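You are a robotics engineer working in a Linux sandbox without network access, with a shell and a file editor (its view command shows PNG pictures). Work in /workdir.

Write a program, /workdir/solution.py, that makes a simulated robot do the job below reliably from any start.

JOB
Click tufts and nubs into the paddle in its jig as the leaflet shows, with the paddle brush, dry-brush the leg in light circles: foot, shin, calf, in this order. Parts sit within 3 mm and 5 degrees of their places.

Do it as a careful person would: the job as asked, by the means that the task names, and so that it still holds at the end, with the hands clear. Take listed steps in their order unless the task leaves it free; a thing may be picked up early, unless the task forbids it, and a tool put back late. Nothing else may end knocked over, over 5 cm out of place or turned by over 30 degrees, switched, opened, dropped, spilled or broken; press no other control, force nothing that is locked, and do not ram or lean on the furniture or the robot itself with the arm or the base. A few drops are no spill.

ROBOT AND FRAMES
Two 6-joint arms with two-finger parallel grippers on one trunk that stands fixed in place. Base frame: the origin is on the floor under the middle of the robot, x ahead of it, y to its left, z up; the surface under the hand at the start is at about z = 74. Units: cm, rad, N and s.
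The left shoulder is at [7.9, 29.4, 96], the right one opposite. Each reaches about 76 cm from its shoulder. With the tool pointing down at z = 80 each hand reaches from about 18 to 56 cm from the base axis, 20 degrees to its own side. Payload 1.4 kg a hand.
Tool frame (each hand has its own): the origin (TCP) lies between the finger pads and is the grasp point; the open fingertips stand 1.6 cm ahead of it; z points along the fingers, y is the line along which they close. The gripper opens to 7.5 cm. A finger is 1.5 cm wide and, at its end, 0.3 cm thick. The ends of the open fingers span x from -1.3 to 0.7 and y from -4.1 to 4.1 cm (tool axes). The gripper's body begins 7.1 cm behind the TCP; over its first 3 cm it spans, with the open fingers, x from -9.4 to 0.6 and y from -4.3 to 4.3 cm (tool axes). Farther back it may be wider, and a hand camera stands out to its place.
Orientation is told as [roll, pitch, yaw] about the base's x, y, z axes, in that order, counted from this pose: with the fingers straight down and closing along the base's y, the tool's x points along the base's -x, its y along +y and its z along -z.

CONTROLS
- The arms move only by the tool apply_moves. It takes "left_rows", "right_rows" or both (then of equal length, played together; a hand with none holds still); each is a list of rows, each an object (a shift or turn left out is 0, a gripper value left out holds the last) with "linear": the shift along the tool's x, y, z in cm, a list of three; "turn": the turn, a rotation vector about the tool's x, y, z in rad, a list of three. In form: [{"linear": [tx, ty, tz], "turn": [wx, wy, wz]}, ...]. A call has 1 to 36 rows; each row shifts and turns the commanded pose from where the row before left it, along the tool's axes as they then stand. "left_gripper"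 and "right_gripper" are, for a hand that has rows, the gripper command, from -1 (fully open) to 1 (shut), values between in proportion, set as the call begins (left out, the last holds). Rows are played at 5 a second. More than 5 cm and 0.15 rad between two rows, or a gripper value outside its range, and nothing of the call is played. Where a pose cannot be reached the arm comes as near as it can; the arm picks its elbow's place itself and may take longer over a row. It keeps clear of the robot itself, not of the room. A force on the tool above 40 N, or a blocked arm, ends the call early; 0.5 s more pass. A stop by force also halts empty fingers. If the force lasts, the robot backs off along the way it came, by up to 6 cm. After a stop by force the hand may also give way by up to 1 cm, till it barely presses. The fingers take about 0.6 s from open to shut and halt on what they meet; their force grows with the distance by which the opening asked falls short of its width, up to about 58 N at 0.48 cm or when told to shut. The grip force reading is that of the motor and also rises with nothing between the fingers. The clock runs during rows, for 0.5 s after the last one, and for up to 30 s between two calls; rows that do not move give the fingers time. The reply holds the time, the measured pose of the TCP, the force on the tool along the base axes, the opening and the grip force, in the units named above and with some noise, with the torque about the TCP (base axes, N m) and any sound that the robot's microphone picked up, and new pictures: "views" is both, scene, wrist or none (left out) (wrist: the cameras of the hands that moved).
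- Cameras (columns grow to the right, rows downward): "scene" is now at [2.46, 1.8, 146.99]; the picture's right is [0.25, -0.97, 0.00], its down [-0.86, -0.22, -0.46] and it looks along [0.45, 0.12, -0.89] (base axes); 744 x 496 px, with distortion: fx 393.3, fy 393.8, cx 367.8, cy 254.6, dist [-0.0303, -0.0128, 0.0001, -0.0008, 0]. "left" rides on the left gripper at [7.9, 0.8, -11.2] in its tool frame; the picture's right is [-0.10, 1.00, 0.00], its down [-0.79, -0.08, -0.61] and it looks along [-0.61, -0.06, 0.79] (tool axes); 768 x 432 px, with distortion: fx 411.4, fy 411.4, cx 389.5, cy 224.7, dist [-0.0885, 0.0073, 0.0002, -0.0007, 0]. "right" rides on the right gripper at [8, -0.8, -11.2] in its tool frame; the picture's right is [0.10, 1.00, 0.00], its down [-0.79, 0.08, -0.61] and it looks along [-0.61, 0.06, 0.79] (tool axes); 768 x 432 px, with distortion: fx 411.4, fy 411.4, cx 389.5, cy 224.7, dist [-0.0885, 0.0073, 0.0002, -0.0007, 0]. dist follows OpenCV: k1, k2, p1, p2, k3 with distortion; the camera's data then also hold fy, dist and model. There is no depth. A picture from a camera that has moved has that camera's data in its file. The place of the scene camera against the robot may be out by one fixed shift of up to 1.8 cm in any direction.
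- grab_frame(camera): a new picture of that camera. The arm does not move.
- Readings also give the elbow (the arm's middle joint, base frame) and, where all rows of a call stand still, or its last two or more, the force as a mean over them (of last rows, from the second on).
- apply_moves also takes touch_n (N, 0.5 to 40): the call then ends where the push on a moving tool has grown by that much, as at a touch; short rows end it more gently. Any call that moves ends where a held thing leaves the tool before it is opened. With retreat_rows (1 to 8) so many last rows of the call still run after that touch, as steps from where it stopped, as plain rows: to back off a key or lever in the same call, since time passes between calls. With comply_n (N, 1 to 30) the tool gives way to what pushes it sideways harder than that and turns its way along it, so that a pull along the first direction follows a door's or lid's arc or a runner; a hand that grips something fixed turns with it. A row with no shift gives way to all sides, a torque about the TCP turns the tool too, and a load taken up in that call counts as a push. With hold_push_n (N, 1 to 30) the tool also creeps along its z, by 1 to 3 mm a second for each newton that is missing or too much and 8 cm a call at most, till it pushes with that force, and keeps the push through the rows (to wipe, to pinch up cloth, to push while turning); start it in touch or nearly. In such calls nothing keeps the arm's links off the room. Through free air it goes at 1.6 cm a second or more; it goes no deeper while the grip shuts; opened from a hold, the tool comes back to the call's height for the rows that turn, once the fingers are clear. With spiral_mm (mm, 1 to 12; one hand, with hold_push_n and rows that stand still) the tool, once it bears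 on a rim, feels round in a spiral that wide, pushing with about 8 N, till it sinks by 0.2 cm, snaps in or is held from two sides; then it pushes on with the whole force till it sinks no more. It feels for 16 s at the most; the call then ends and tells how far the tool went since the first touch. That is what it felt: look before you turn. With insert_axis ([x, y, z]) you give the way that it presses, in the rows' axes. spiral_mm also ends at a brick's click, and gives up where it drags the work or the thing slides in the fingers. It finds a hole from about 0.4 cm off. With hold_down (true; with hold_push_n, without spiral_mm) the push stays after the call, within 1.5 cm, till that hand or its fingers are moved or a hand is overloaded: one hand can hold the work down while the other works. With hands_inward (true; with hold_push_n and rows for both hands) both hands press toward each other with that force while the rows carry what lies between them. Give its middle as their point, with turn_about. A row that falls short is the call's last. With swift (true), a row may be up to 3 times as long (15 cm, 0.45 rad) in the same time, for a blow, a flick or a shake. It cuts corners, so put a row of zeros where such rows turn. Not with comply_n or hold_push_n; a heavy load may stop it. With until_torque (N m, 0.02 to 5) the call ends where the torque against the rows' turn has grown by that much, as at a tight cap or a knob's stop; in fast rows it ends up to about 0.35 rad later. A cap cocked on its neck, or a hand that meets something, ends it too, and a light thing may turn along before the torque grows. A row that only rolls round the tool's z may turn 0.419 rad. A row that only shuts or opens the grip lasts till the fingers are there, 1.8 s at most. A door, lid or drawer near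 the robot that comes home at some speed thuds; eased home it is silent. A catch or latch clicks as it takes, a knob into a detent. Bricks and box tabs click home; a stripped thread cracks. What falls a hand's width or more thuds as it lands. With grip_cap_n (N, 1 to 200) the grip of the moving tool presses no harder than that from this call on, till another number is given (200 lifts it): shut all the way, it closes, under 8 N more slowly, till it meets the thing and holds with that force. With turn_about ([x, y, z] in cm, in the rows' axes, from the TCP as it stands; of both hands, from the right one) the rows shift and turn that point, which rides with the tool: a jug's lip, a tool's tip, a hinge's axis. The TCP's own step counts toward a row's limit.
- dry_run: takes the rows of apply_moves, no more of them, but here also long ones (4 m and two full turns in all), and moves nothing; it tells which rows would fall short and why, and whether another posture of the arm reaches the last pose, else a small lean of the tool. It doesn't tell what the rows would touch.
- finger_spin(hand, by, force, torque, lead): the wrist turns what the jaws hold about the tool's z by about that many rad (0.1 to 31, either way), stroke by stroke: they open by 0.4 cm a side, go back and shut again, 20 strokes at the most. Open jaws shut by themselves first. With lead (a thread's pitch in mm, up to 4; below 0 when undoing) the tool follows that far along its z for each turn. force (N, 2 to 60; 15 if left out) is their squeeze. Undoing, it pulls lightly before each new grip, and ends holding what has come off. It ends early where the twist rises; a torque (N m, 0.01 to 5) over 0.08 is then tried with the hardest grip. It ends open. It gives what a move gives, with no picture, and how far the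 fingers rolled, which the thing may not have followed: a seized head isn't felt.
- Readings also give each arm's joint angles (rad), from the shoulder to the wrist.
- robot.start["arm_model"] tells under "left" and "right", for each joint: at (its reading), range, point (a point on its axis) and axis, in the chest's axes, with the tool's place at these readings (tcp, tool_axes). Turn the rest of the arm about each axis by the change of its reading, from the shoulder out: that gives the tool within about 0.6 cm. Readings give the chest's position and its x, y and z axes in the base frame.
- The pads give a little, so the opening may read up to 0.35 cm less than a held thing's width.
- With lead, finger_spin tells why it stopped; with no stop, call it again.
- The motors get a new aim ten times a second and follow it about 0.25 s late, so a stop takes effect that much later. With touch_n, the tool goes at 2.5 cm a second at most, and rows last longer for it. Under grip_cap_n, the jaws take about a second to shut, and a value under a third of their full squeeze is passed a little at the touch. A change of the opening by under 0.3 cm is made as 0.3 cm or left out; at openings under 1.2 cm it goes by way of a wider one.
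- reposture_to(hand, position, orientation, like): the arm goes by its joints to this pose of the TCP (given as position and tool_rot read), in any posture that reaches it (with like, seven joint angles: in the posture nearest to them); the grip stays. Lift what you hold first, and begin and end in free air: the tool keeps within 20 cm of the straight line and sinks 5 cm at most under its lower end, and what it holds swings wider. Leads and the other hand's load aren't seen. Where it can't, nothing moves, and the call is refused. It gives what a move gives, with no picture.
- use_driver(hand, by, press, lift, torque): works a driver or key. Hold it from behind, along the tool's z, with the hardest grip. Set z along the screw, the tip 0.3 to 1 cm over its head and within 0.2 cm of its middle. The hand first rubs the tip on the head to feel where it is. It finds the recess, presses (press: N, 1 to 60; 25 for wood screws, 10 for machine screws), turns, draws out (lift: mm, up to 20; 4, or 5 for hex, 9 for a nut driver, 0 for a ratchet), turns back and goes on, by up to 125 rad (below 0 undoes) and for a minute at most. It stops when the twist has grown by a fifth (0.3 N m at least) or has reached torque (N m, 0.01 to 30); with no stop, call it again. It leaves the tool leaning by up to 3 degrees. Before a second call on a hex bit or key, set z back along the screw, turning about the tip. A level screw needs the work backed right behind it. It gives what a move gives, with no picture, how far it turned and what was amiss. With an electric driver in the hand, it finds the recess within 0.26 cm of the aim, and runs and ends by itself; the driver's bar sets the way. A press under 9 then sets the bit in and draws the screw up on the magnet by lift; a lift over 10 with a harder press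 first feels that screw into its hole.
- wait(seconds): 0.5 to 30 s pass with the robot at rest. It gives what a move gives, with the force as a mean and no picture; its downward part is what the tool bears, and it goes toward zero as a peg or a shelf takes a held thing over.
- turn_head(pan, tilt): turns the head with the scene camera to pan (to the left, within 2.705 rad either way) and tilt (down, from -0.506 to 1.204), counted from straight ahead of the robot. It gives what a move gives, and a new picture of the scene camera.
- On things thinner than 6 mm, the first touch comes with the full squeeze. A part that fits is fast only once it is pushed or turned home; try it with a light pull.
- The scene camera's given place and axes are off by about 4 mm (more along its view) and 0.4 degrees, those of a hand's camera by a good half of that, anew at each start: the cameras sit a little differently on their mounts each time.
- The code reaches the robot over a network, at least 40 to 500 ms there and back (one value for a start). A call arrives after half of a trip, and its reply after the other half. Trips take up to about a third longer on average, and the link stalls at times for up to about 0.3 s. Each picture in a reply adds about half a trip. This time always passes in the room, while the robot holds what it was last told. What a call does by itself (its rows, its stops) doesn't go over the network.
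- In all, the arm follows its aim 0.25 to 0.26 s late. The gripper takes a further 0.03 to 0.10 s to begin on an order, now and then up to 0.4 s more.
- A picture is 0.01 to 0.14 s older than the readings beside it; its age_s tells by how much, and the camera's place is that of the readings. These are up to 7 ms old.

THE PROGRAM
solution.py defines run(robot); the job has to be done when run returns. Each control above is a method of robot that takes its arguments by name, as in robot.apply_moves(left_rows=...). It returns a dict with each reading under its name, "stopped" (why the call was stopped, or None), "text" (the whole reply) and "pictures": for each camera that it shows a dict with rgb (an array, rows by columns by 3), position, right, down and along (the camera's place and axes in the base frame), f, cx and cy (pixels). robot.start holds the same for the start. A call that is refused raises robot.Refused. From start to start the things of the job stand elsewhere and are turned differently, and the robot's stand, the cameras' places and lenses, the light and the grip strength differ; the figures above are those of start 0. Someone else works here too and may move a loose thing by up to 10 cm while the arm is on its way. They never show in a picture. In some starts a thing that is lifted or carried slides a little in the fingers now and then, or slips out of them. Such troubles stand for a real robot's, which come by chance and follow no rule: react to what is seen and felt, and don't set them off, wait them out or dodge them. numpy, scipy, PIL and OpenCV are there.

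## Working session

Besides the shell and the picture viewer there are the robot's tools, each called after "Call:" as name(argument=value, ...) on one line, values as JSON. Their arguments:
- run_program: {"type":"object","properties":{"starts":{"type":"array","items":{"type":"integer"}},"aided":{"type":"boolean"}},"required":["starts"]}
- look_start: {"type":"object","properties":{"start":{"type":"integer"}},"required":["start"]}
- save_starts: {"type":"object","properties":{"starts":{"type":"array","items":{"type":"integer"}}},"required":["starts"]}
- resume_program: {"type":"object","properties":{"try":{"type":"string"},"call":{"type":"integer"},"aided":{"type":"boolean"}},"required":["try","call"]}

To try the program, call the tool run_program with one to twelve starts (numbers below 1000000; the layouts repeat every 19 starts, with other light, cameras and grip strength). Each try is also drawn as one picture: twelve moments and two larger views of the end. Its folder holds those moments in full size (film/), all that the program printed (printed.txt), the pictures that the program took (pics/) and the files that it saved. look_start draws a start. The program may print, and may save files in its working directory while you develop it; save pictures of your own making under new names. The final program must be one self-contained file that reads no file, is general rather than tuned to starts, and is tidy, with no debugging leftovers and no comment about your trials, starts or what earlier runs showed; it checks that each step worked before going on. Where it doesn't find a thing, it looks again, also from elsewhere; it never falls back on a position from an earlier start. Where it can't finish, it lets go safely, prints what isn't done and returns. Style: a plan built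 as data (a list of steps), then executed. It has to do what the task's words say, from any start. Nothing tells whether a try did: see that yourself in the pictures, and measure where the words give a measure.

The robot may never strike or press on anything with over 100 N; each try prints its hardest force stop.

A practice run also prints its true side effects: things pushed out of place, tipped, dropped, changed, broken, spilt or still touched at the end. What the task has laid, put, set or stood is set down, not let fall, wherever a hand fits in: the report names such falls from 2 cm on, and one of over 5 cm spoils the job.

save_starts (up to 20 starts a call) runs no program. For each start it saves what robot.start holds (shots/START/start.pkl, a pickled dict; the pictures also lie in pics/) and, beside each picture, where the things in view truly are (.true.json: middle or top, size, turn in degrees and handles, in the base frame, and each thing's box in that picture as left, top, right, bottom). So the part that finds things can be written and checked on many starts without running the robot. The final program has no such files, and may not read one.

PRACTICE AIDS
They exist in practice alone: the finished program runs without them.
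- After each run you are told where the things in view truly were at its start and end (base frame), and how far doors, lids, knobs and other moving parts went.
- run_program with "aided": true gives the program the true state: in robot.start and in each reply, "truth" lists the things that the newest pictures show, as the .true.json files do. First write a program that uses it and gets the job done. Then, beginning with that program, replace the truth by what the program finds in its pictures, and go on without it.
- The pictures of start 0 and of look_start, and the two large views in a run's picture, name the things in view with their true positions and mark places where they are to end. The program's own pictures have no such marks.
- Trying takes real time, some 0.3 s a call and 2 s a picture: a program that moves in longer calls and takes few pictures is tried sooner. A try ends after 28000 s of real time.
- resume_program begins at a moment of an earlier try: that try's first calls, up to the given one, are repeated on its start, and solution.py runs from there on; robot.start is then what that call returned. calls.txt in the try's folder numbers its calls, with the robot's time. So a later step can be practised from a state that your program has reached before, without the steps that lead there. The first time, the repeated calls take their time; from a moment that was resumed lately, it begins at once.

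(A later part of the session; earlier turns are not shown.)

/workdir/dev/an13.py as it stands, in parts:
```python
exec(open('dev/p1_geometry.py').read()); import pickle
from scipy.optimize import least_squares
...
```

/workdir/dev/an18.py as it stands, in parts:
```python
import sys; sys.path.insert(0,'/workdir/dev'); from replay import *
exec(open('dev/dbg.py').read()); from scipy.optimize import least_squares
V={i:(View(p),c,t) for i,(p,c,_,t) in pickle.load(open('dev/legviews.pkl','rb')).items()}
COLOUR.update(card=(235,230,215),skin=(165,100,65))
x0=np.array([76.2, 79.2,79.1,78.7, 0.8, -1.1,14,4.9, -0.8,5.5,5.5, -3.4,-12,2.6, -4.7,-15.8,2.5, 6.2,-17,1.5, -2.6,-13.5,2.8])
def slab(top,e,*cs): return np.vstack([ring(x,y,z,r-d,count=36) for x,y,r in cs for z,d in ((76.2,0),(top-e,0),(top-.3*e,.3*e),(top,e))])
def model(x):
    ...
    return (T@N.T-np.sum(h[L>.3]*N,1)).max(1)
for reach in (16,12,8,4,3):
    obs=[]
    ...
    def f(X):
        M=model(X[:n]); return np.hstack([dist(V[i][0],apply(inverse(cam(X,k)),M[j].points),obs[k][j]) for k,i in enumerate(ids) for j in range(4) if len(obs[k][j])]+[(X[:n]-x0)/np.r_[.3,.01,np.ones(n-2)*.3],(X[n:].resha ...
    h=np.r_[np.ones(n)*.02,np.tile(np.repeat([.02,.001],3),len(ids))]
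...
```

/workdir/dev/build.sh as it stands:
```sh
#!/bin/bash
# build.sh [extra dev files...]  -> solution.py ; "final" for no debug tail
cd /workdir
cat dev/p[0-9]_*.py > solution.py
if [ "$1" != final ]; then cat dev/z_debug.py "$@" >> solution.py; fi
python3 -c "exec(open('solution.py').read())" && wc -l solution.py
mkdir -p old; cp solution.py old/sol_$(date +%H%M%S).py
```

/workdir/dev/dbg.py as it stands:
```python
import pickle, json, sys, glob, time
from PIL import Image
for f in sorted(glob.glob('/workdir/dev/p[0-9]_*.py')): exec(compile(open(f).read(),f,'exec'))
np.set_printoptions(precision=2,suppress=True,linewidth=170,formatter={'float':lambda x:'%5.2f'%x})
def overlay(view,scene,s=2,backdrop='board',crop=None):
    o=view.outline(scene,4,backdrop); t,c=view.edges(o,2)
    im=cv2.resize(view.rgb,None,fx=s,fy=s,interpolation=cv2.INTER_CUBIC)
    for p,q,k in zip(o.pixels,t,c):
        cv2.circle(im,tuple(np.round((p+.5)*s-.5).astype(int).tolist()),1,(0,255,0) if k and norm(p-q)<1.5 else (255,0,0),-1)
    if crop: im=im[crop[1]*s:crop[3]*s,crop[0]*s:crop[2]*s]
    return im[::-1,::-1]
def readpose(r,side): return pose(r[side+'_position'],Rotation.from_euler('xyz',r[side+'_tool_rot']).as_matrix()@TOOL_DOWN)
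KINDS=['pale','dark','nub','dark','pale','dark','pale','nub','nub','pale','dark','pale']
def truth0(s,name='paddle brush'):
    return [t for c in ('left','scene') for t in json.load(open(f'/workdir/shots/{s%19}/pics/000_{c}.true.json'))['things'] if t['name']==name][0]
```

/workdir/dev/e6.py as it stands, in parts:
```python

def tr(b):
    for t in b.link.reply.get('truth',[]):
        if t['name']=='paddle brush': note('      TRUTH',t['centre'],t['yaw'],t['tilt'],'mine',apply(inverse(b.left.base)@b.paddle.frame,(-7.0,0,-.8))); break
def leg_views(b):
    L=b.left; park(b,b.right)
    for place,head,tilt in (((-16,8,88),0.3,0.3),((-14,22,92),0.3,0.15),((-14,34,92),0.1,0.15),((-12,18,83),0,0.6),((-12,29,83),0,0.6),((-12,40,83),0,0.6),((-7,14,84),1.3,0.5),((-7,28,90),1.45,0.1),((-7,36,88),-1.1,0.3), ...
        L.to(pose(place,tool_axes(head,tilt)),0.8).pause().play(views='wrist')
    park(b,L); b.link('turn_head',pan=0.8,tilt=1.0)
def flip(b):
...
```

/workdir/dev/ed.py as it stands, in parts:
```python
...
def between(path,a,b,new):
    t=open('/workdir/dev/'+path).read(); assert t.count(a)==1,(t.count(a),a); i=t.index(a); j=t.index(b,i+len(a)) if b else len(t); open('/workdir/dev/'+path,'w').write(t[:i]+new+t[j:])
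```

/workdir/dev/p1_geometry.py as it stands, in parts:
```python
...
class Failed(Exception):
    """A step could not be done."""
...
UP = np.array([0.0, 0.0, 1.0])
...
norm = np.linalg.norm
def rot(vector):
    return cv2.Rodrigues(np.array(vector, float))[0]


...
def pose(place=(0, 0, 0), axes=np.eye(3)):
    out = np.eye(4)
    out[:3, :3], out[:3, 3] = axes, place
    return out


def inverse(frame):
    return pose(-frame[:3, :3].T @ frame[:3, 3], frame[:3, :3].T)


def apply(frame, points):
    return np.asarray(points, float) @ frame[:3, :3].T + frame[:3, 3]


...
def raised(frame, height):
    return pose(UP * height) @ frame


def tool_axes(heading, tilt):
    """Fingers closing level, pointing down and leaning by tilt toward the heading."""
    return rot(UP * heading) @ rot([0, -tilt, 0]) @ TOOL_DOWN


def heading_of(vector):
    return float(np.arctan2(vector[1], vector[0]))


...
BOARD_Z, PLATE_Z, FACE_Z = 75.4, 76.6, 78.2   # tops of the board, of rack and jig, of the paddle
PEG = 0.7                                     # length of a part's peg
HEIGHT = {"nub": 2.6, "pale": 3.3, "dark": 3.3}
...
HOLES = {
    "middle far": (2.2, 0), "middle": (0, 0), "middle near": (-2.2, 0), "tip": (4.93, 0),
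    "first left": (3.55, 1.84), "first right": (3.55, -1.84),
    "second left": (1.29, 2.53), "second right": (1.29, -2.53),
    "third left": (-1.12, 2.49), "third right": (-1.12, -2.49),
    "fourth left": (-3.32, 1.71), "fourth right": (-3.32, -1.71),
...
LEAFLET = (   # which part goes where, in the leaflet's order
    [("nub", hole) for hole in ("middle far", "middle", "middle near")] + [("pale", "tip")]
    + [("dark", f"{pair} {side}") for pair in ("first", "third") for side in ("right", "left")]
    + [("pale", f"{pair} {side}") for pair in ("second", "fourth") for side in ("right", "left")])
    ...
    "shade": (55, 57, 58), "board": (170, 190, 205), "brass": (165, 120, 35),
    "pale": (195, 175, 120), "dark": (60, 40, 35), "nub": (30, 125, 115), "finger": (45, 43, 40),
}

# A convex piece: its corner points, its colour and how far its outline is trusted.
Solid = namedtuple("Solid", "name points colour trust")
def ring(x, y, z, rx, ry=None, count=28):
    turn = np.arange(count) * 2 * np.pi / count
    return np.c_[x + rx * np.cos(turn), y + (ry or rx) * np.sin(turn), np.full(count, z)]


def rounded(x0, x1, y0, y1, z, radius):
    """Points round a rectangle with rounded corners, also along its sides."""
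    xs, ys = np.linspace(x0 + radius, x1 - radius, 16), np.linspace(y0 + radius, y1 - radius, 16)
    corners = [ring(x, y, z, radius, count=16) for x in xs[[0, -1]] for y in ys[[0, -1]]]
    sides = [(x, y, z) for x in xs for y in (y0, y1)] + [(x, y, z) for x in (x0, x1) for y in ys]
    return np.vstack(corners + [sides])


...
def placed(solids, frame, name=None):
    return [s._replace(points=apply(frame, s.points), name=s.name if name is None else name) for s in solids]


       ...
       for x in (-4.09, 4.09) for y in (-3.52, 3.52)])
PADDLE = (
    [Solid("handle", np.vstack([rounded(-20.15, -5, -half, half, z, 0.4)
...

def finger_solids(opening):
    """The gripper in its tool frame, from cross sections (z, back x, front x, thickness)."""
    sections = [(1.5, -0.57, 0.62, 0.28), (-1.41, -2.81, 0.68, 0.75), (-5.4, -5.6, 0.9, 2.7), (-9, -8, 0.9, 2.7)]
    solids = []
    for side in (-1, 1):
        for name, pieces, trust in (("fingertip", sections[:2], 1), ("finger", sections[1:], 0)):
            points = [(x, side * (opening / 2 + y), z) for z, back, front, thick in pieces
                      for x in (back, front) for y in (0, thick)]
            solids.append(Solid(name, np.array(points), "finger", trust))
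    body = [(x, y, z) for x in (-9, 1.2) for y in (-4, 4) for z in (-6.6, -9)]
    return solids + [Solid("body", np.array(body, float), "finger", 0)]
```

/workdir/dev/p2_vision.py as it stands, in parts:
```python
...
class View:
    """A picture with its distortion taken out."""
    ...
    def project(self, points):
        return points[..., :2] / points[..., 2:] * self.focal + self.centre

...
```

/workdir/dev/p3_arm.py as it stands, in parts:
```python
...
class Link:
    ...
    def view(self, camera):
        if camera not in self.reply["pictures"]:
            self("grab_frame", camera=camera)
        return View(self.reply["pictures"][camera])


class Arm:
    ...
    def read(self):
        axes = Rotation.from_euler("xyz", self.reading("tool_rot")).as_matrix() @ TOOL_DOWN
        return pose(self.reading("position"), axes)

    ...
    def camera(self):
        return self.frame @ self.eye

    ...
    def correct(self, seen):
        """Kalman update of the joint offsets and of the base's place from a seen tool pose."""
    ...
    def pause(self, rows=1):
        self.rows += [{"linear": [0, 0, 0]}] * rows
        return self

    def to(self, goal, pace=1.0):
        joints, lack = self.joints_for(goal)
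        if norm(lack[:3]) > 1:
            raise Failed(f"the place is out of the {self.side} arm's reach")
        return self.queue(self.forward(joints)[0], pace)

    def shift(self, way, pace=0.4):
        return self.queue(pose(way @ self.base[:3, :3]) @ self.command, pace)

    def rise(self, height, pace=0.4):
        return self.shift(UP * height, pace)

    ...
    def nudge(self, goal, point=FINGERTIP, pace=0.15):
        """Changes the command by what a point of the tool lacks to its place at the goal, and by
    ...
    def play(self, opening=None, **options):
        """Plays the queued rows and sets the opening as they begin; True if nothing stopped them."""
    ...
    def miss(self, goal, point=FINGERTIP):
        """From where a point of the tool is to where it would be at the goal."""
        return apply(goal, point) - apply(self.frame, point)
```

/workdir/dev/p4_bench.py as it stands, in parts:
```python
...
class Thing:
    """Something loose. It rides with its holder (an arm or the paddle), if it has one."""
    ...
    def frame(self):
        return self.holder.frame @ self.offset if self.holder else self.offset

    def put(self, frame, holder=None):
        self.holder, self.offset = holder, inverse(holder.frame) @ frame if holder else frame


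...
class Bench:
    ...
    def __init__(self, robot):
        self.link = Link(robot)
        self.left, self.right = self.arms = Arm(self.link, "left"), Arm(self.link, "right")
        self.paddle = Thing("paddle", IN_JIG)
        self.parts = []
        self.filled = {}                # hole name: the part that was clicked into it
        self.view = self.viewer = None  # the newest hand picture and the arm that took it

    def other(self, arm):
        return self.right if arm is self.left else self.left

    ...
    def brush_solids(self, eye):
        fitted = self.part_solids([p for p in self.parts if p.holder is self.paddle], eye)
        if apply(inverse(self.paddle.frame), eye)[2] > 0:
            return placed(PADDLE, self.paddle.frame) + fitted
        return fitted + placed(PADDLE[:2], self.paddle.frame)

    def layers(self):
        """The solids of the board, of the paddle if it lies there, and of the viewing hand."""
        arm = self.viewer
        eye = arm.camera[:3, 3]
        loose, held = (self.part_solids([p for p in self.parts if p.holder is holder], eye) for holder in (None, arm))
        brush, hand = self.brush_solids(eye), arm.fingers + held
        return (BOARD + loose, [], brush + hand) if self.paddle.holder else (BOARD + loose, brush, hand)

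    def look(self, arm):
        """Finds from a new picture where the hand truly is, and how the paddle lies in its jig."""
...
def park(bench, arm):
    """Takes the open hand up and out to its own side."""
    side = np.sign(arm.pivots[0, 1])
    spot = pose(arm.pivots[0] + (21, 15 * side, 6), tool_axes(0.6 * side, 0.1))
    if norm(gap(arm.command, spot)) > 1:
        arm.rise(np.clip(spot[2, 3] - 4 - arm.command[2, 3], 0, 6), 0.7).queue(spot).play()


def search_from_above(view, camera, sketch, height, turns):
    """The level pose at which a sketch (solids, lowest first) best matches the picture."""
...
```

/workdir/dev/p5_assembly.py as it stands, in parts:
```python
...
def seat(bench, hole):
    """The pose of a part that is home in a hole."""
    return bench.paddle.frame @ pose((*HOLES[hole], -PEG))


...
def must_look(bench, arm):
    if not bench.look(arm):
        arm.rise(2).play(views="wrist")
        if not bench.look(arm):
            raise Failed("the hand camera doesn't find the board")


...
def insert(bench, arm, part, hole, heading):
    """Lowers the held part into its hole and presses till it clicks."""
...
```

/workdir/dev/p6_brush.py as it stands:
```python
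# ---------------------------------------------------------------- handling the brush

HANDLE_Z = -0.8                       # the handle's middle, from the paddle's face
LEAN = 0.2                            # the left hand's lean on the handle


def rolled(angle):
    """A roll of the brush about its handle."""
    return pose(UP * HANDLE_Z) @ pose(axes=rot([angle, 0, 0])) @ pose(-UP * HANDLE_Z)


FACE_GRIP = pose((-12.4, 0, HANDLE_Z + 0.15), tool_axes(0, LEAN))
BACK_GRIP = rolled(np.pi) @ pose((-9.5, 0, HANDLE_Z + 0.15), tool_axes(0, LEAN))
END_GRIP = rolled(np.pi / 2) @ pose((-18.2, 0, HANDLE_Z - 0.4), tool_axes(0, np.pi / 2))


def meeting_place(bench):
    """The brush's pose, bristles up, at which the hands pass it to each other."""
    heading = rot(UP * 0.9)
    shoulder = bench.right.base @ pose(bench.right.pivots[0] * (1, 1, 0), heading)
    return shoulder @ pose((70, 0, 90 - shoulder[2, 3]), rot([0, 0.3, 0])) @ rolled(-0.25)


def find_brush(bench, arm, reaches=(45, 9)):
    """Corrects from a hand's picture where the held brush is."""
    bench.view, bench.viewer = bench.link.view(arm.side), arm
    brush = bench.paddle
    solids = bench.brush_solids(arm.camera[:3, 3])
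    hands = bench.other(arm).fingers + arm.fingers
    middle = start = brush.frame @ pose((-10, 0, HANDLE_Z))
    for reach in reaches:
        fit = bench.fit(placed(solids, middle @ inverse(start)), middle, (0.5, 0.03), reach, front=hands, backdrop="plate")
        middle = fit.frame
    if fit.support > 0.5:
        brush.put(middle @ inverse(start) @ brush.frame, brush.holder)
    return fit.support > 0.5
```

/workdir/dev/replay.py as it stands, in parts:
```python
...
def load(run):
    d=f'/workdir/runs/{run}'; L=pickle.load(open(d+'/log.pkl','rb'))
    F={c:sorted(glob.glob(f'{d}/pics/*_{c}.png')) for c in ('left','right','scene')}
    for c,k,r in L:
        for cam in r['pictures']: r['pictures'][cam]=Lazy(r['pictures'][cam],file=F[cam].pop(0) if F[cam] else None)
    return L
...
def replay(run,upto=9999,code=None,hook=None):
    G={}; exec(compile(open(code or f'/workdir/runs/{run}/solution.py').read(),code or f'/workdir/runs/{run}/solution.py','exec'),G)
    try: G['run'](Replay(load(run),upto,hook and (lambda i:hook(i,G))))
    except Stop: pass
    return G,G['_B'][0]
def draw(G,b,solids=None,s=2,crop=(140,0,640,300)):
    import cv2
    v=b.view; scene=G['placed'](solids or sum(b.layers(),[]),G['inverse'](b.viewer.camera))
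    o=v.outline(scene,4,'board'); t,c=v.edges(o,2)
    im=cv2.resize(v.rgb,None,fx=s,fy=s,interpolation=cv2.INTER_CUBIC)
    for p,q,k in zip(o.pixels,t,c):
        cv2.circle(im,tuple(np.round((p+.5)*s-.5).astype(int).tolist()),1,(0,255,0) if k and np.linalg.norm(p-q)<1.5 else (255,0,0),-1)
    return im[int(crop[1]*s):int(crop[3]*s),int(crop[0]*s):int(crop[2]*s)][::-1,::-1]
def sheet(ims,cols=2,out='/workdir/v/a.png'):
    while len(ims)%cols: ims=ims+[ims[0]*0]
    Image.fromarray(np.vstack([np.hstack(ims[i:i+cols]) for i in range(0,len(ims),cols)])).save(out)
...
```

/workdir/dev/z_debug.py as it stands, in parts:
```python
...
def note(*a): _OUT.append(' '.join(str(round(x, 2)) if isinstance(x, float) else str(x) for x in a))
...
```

View /workdir/v/a.png

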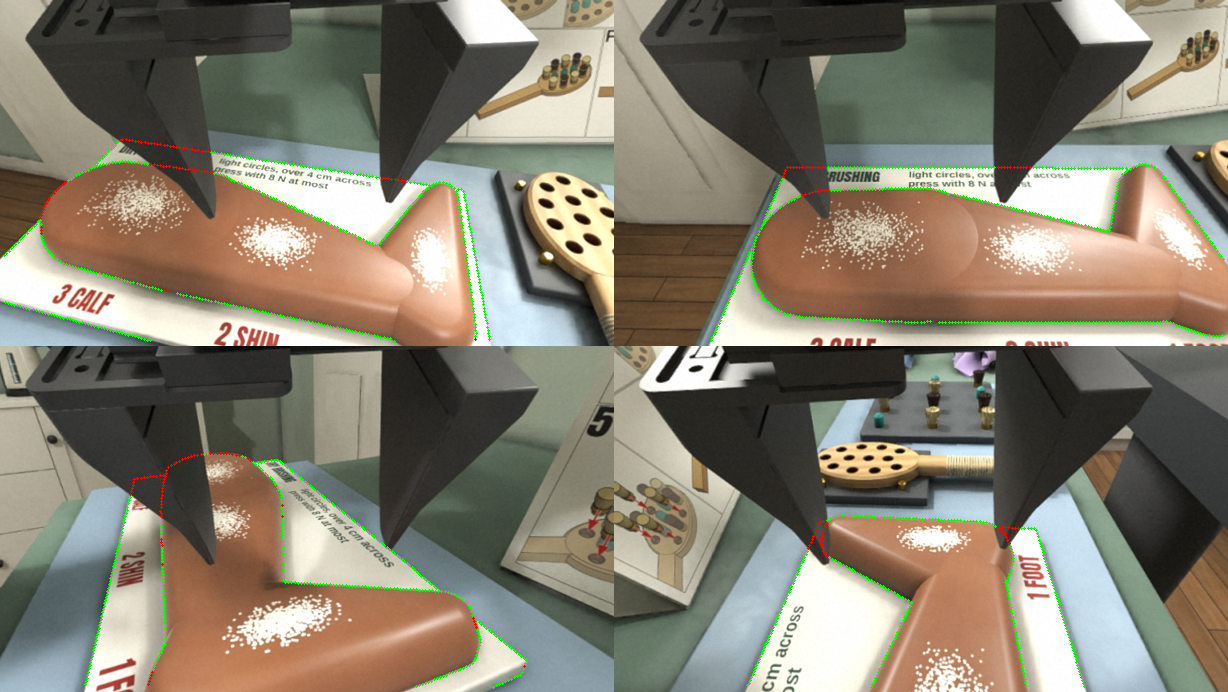

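```bash
cd /workdir; cat >> dev/replay.py <<'E'
E
cat > dev/rb.py <<'E'
"""rb.py cols scale code|- run:call,call : overlays of the brush after find_brush"""
import sys; sys.path.insert(0,'/workdir/dev'); from replay import *
ims=[]
def show(G):
    b=G['_B'][0]; a=b.viewer; m=G['masking']
    ims.append(draw(G,b,(G['placed'](G['LEG'],b.leg) if getattr(b,'leg',None) is not None else [])+b.brush_solids(a.camera[:3,3])+b.other(a).fingers+m(a.fingers),float(sys.argv[2]),(0,0,768,432)))
for a in sys.argv[4:]:
    run,c=a.split(':'); c=list(map(int,c.split(',')))
    replay(run,max(c),code=None if sys.argv[3]=='-' else sys.argv[3],hook=lambda i,G: i in c and show(G))
sheet(ims,int(sys.argv[1]))
E
python3 dev/rb.py 2 0.9 - 010_start0:28,29,44,45,35,42
```

```text
(no output)
```

View /workdir/v/a.png

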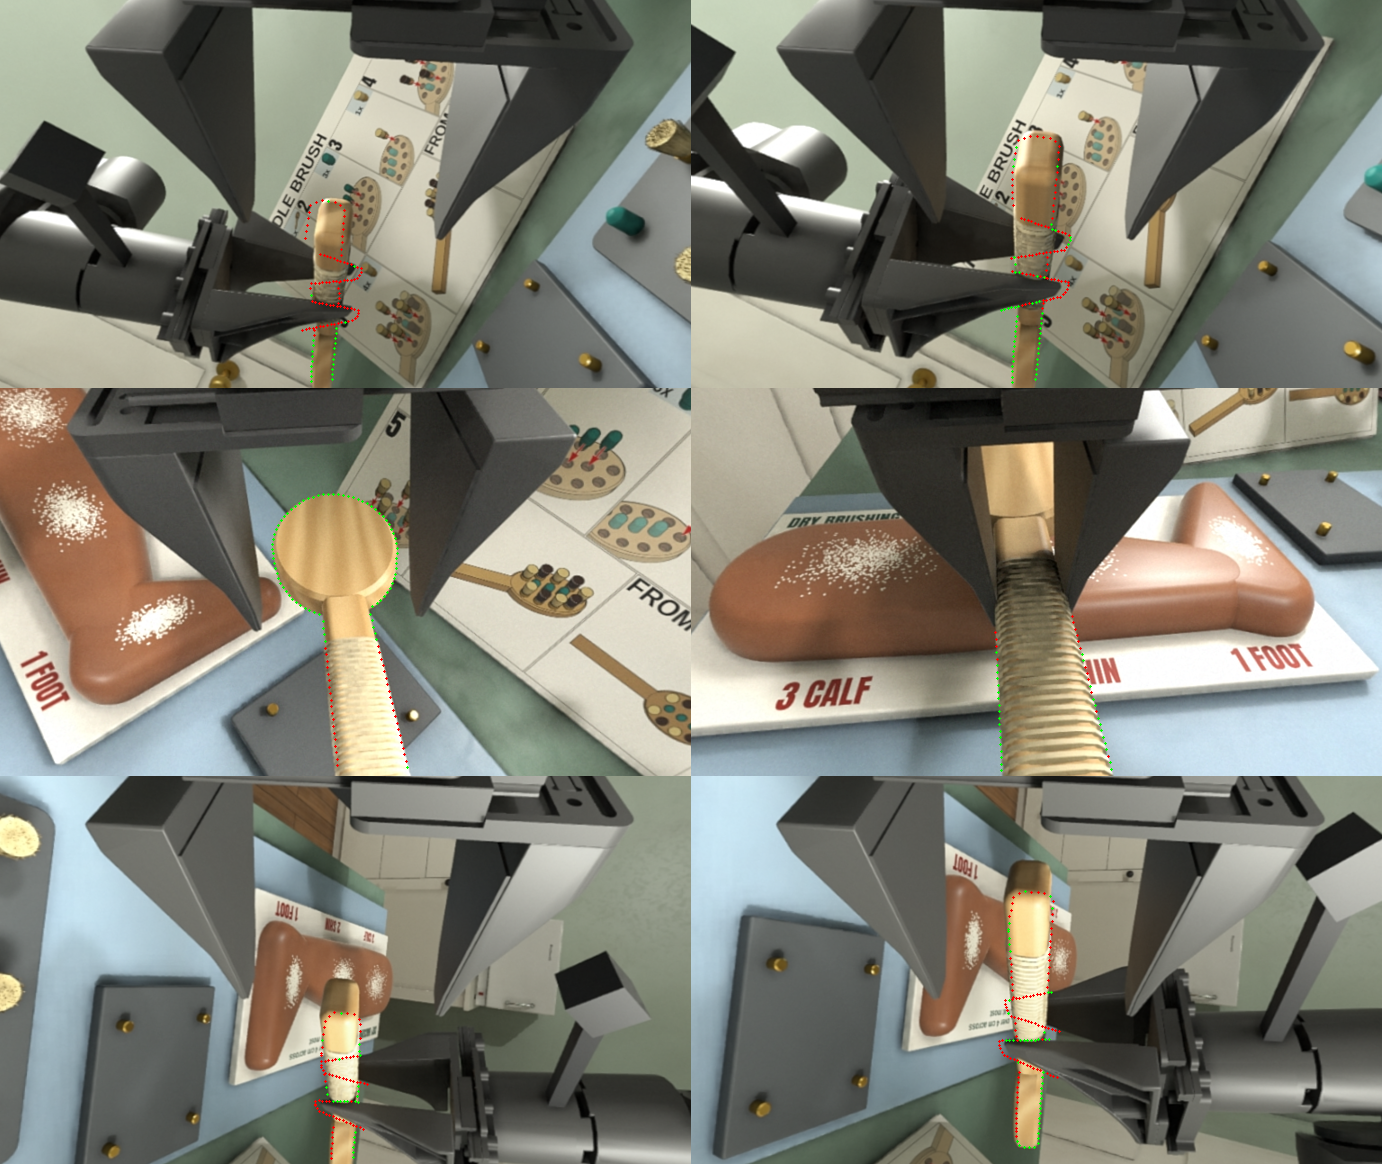

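```bash
cd /workdir; python3 - <<'E'
import sys; sys.path.insert(0,'dev'); from ed import *
sub('an18.py','((76.2,0),(top-e,0),(top-.3*e,.3*e),(top,e))','((76.4,0),(top-1.6,0.12),(top-.5,e),(top,1.8))')
sub('an18.py',"x0=np.array([76.2, 79.2,79.1,78.7, 0.8, -1.1,14,4.9, -0.8,5.5,5.5, -3.4,-12,2.6, -4.7,-15.8,2.5, 6.2,-17,1.5, -2.6,-13.5,2.8])","x0=np.array([76.4, 79.17,79.17,79.17, 0.7, -.6,13.6,5.7, -.57,5.2,6, -3.2,-12.65,3.1, -4.4,-16,2.84, 7.1,-17.25,1.83, -2.84,-13.4,3.28])")
sub('an18.py',"np.r_[.3,.01,np.ones(n-2)*.3]","np.r_[.003,.001,.001,.001,np.ones(n-4)*.3]")
sub('an18.py','(16,12,8,4,3)','(16,8,4,3)')
E
python3 dev/an18.py | tail -7
cat > dev/an19.py <<'E'
import sys; sys.path.insert(0,'/workdir/dev'); from replay import *
exec(open('dev/dbg.py').read())
V={i:(View(p),c) for i,(p,c,_,t) in pickle.load(open('dev/legviews.pkl','rb')).items()}
def hook(i,G):
    b=G['_B'][0]
    if i in (21,22): V[i]=(b.view,b.left.camera)
replay('010_start0',23,hook=hook)
def ortho(i,z,x0,x1,y0,y1,s):
    v,c=V[i]; g=np.stack(np.meshgrid(np.arange(x0,x1,1/s),np.arange(y1,y0,-1/s),[z]),-1)[:,:,0]
    im=cv2.remap(v.rgb,v.project(apply(inverse(c),g)).astype(np.float32),None,cv2.INTER_CUBIC)
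    for x in range(x0,x1): cv2.line(im,((x-x0)*s,0),((x-x0)*s,50),(0,0,255),1); cv2.putText(im,str(x),((x-x0)*s+2,12),0,.45,(255,0,0))
    for y in (-1.2,1.2): cv2.line(im,(0,int((y1-y)*s)),(2000,int((y1-y)*s)),(255,0,0),1)
    return im
sheet([ortho(i,z,-22,-2,-2,2,50) for i,z in ((9,77.9),(18,78.2),(21,77.9))],1)
E
python3 dev/an19.py
```

```text
[76.40 79.17 79.17 79.17  0.71 -0.60 13.54  5.77 -0.59  5.05  6.05 -3.25 -12.77  3.09 -4.43 -16.01  2.85  7.09 -17.27  1.85 -2.88 -13.40  3.30] 0.21090192432043273
[[ 0.01 -0.01  0.05  0.03  0.28  0.18  0.03 -0.02 -0.19 -0.10]
 [-0.06 -0.27 -0.15 -0.05 -0.46 -0.33 -0.30 -0.31 -0.18 -0.14]
 [ 0.59 -0.53 -0.52 -0.60 -0.88 -0.60 -0.39 -0.34 -0.20 -0.16]]
foot (np.float32(0.9138449), np.float64(79.09999999999995), array([-0.69, -15.61]))
shin (np.float32(0.97440296), np.float64(79.34999999999994), array([-1.93, -3.81]))
calf (np.float32(0.98336565), np.float64(79.09999999999995), array([-0.68,  9.58]))
```

View /workdir/v/a.png

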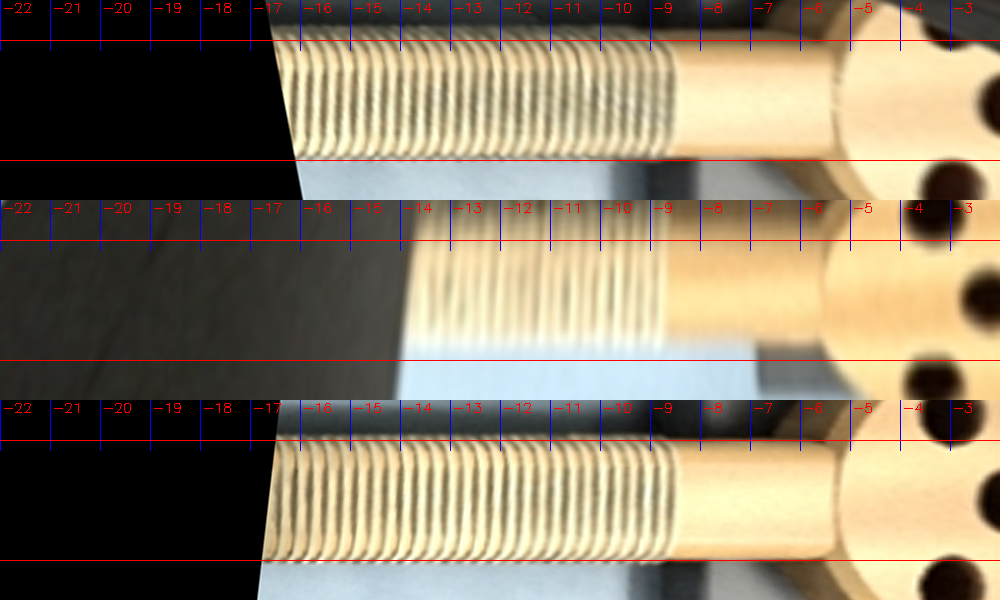

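```bash
cd /workdir; python3 - <<'E'
import sys; sys.path.insert(0,'dev'); from ed import *
f='p1_geometry.py'
sub(f,'''"finger": (45, 43, 40),
''','''"finger": (45, 43, 40),
    "cord": (215, 190, 140), "card": (235, 230, 215), "skin": (165, 100, 65),
''')
between(f,'PADDLE = (','def finger_solids','''

def handle_piece(x0, x1, proud):
    return np.vstack([rounded(x0, x1, -half - proud, half + proud, z, 0.4)
                      for z, half in ((proud, 0.9), (-0.35, 1.2), (-1.25, 1.2), (-1.6 - proud, 0.9))])


def slab(*circles):
    """A flat piece of the leg, with a rounded edge, round some circles (x, y, radius)."""
    return np.vstack([ring(x, y, z, radius - inset, count=36) for x, y, radius in circles
                      for z, inset in ((-2.77, 0), (-1.6, 0.12), (-0.5, 0.71), (0, 1.8))])


PADDLE = (
    [Solid("handle", handle_piece(-20.15, -5, 0), "wood", 0.3), Solid("cord", handle_piece(-17.7, -8.6, 0.08), "cord", 0.2),
     Solid("paddle", np.vstack([ring(0.2, 0, z, 6.06 - inset, 3.96 - inset, 64)
                                for z, inset in ((0, 0.23), (-0.25, 0), (-1.3, 0), (-1.6, 0.3))]), "wood", 0.5)]
    + [Solid("hole", ring(x, y, 0, 0.64), "hole", 1) for x, y in HOLES.values()])
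LEG = [   # the leg's frame lies over the middle of its card, level with the skin
    Solid("card", np.vstack([rounded(-10, 10, -20, 20, z, 0.1) for z in (-3.77, -2.77)]), "card", 0.5),
    Solid("foot", slab((-4.43, -16.01, 2.85), (7.09, -17.27, 1.85), (-2.88, -13.4, 3.3)), "skin", 1),
    Solid("shin", slab((-0.59, 5.05, 6.05), (-3.25, -12.77, 3.09)), "skin", 1),
    Solid("calf", slab((-0.6, 13.54, 5.77), (-0.59, 5.05, 6.05)), "skin", 1)]
PATCHES = {"foot": (-0.7, -15.6, 0), "shin": (-1.9, -3.8, 0), "calf": (-0.7, 9.6, 0)}


''')
sub(f,'''PEG = 0.7 ''','''SKIN_Z = 79.17                                # top of the leg
PEG = 0.7 ''')
f='p4_bench.py'
sub(f,'PADDLE[:2]','[s for s in PADDLE if s.name != "hole"]')
sub(f,'''        self.parts = []
''','''        self.parts, self.leg = [], None
''')
open('dev/p6_brush.py','w').write('''# ---------------------------------------------------------------- handling the brush

HANDLE_Z = -0.8                       # the handle's middle, from the paddle's face
LEAN = 0.2                            # the left hand's lean on the handle
ROUND_HANDLE = 6.2                    # the opening with which a hand comes to the handle


def rolled(angle):
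    """A roll of the brush about its handle."""
    return pose(UP * HANDLE_Z) @ pose(axes=rot([angle, 0, 0])) @ pose(-UP * HANDLE_Z)


# Tool poses in the paddle's frame, and the opening that each grip reads.
Grip = namedtuple("Grip", "tool width")
FACE_GRIP = Grip(pose((-12.0, 0, HANDLE_Z + 0.1), tool_axes(0, LEAN)), 2.34)
BACK_GRIP = Grip(rolled(np.pi) @ pose((-9.5, 0, HANDLE_Z), tool_axes(0, LEAN)), 2.34)
END_GRIP = Grip(rolled(np.pi / 2) @ pose((-17.6, 0, HANDLE_Z - 0.6), tool_axes(0, np.pi / 2)), 1.5)


def meeting_place(bench):
    """The brush's pose, bristles up, at which the hands pass it to each other."""
    shoulder = bench.right.base @ pose(bench.right.pivots[0] * (1, 1, 0), rot(UP * 0.9))
    return shoulder @ pose((70, 0, 90 - shoulder[2, 3]), rot([0, 0.3, 0])) @ rolled(-0.25)


def carry(bench, frame, pace=0.6):
    """Queues a move of the held brush to a pose."""
    return bench.paddle.holder.to(frame @ inverse(bench.paddle.offset), pace)


def find_brush(bench, arm, reaches=(45, 9)):
    """Corrects from a hand's picture where the held brush is."""
    bench.view, bench.viewer = bench.link.view(arm.side), arm
    brush = bench.paddle
    solids = bench.brush_solids(arm.camera[:3, 3])
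    hands = bench.other(arm).fingers + arm.fingers
    middle = start = brush.frame @ pose((-10, 0, HANDLE_Z))
    for reach in reaches:
        fit = bench.fit(placed(solids, middle @ inverse(start)), middle, (0.5, 0.03), reach, front=hands, backdrop="plate")
        middle = fit.frame
    if fit.support > 0.5:
        brush.put(middle @ inverse(start) @ brush.frame, brush.holder)
    return fit.support > 0.5


def close_on_handle(bench, arm, grip):
    """Grips the handle; then the hand that held it before lets go."""
    brush, giver = bench.paddle, bench.paddle.holder
    arm.pause(2).play(0)
    if abs(arm.opening - grip.width) > 0.35:
        raise Failed(f"the {arm.side} hand missed the handle")
    brush.put(brush.frame, arm)
    if giver:
        giver.play(ROUND_HANDLE)


def take_brush(bench):
    arm, brush = bench.left, bench.paddle
    park(bench, bench.right)
    for height, pace in ((8, 0.8), (3, 0.4)):
        arm.to(raised(brush.frame @ FACE_GRIP.tool, height), pace).pause().play(ROUND_HANDLE, views="wrist")
        must_look(bench, arm)
    arm.nudge(brush.frame @ FACE_GRIP.tool).play(views="wrist")
    must_look(bench, arm)
    close_on_handle(bench, arm, FACE_GRIP)
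    arm.rise(2, 0.15).rise(3).pause().play(views="wrist")
    bench.look(arm)
    find_brush(bench, arm, (12, 6))


def turn_over(bench, grip):
    """The right hand takes the handle's end and rolls it half round for the left to grip anew."""
    left, right, brush = bench.left, bench.right, bench.paddle
    place = meeting_place(bench)
    along, across, above = place[:3, :3].T
    rolls = [place @ rolled(angle) for angle in (0, -np.pi / 2, -np.pi)][::1 if grip is BACK_GRIP else -1]
    left.rise(5)
    carry(bench, rolls[0]).pause().play()
    end = brush.frame @ END_GRIP.tool
    right.to(pose(-25 * across - 8 * along + 4 * UP) @ rolls[1] @ END_GRIP.tool)
    right.to(pose(-8 * across - 6 * along) @ end).to(pose(-5.5 * along) @ end, 0.4).pause().play(ROUND_HANDLE, views="both")
    right.nudge(end, pace=0.3).play(views="both")
    close_on_handle(bench, right, END_GRIP)
    left.shift(7 * above).play(views="wrist")
    carry(bench, rolls[1], 0.8)
    carry(bench, rolls[2], 0.8).pause().play()
    left.to(pose(4.5 * above) @ brush.frame @ grip.tool, 0.4).pause()
    for _ in range(4):
        left.play(views="wrist")
        if not find_brush(bench, left):
            raise Failed("the brush is not to be seen in the right hand")
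        if norm(left.miss(brush.frame @ grip.tool)) < 0.3:
            break
        left.nudge(brush.frame @ grip.tool, pace=0.3)
    close_on_handle(bench, left, grip)
    right.shift(-6 * along).shift(-10 * across, 0.8).play()


''')
open('dev/p7_leg.py','w').write('''# ---------------------------------------------------------------- brushing the leg

BRISTLES = np.array([0.5, 0, HEIGHT["pale"] - PEG])    # the middle of their ends, in the paddle's frame


def fit_leg(bench, leg, reaches):
    """Corrects where the leg lies, and how the hand stands above it, from the newest picture."""
    arm = bench.viewer
    tool, shown = arm.frame, pose()
    for reach in reaches:
        fit = bench.fit(placed(LEG, shown @ leg), tool, (1, 0.04), reach, front=bench.layers()[2], spacing=6.0)
        shown = fit.frame @ inverse(tool) @ shown
    if fit.support > 0.55:
        seen = shown @ leg
        bench.leg = pose((*seen[:2, 3], SKIN_Z), rot(UP * heading_of(seen[:3, 0])))
        arm.correct(bench.leg @ inverse(seen) @ tool)
    return fit.support > 0.55


def look_at_leg(bench):
    arm = bench.left
    bench.view, bench.viewer = bench.link.view(arm.side), arm
    if bench.leg is not None and fit_leg(bench, bench.leg, (24, 6)):
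        return True
    guess = search_from_above(bench.view, arm.camera, LEG, SKIN_Z - 1.5, np.arange(-0.7, 0.71, 0.07))
    return fit_leg(bench, raised(guess, SKIN_Z), (45, 15, 6))


def brushing(bench, point, heading, height):
    """The brush's pose with its bristles level and so high above a point of the leg."""
    axes = rot(UP * heading) @ rot([np.pi, 0, 0])
    return pose(apply(bench.leg, point) + UP * height - axes @ BRISTLES, axes)


def find_leg(bench):
    for lookout in ((-3, 26, 93), (-9, 20, 95), (-3, 35, 94)):
        carry(bench, pose(lookout, rot([np.pi, 0, 0]))).pause().play(views="wrist")
        if look_at_leg(bench):
            return
    raise Failed("the leg is not to be seen")


''')
open('dev/r0.py','w').write('''
def tr(b):
    for t in b.link.reply.get('truth',[]):
        if t['name']=='paddle brush': note('      TRUTH',t['centre'],t['yaw'],t['tilt'],'mine',apply(inverse(b.left.base)@b.paddle.frame,(-7.0,0,-.8)),'z',float(apply(b.paddle.frame,(-7.0,0,-.8))[2])); break
def assume(b):
    b.parts=[Thing(k,pose()) for k,h in LEAFLET]
    for p,(k,h) in zip(b.parts,LEAFLET): p.put(seat(b,h),b.paddle); b.filled[h]=p
''')
open('dev/e7.py','w').write('''
def hgt(b): return float(apply(b.paddle.frame,BRISTLES)[2]-SKIN_Z)
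def st(b,**o):
    L=b.left; L.play(views='wrist',**o); pre=hgt(b); ok=look_at_leg(b)
    T=[t['foot_top_z'][0] for t in b.link.reply.get('truth',[]) if 'tuft' in t['name']]
    note('      H',ok,pre,hgt(b),'at',apply(inverse(b.leg)@b.paddle.frame,BRISTLES)[:2],'lag',apply(L.read@b.paddle.offset,BRISTLES)-apply(L.command@b.paddle.offset,BRISTLES),'tilt',b.paddle.frame[2,:2]*57.3,'T',b.link.reply['left_torque'],(min(T),max(T)) if T else '')
def hover(b,name,head):
    L=b.left
    carry(b,brushing(b,PATCHES[name],head,4)).pause(); st(b); tr(b)
    for h in (1.5,0.8): L.nudge(brushing(b,np.add(PATCHES[name],(2.8,0,0)),head,h)@inverse(b.paddle.offset),apply(b.paddle.offset,BRISTLES)); st(b)
    tr(b)
def arc(b,a0,n):
    A=a0+np.arange(n+1)*np.pi/12
    for d in np.diff(2.8*np.c_[np.cos(A),np.sin(A),A*0],axis=0): b.left.shift(d,1)
def away(b):
    b.left.rise(5); carry(b,pose((-9,26,92),rot([np.pi,0,0]))).pause().play(views='both'); look_at_leg(b); tr(b)
def exp(b):
    L=b.left; tr(b); b.link('turn_head',pan=0.6,tilt=1.0)
    hover(b,'foot',0)
    note('AIR')
    for k in range(8): arc(b,k*np.pi/4,3); st(b)
    note('DOWN')
    for k in range(7): L.rise(-0.25).pause(2); st(b)
    L.rise(0.3)
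    note('CIRCLE')
    for k in range(8): arc(b,k*np.pi/4,3); st(b)
    arc(b,0,48); st(b); away(b)
    hover(b,'shin',0); L.rise(-0.7); st(b)
    for k in range(6): arc(b,k*np.pi*1.25,15); st(b,hold_push_n=2)
    away(b)
    hover(b,'calf',0); L.rise(-1.2); st(b)
    for k in range(2): arc(b,0,24); st(b)
    away(b)
PLAN=PLAN[:1]+[('assume',assume,())]+PLAN[1:3]+[('take',take_brush,()),('turn',turn_over,(BACK_GRIP,)),('leg',find_leg,()),('exp',exp,())]
''')
E
dev/build.sh dev/r0.py dev/e7.py
cat > dev/t10.py <<'E'
import sys; sys.path.insert(0,'/workdir/dev'); from replay import *
exec(open('dev/dbg.py').read())
V={i:(View(p),c) for i,(p,c,_,t) in pickle.load(open('dev/legviews.pkl','rb')).items()}
G,b=replay('010_start0',42); V[42]=(b.view,b.left.camera)
for i,(v,c) in V.items():
    g=search_from_above(v,c,LEG,SKIN_Z-1.5,np.arange(-.7,.71,.07)); print(i,g[:2,3],round(heading_of(g[:3,0]),2),end='; ')
E
python3 dev/t10.py; tail -2 runs/009_start34/calls.txt
```

```text
1206 solution.py
9 [-12.03 51.76] 0.21; 10 [-11.47 68.23] 0.21; 11 [-10.20 68.96] 0.0; 12 [16.52 -40.78] -0.35; 13 [-5.48 64.09] -0.07; 14 [-2.08 -7.30] -0.21; 15 [21.32 38.43] -0.63; 16 [18.44 59.49] -0.35; 17 [-7.63 -30.84] 0.21; 18 [-23.93 -34.34] -0.07; 42 [-7.87 -21.59] -0.07; 180 420.9 s apply_moves
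181 423.2 s apply_moves
```

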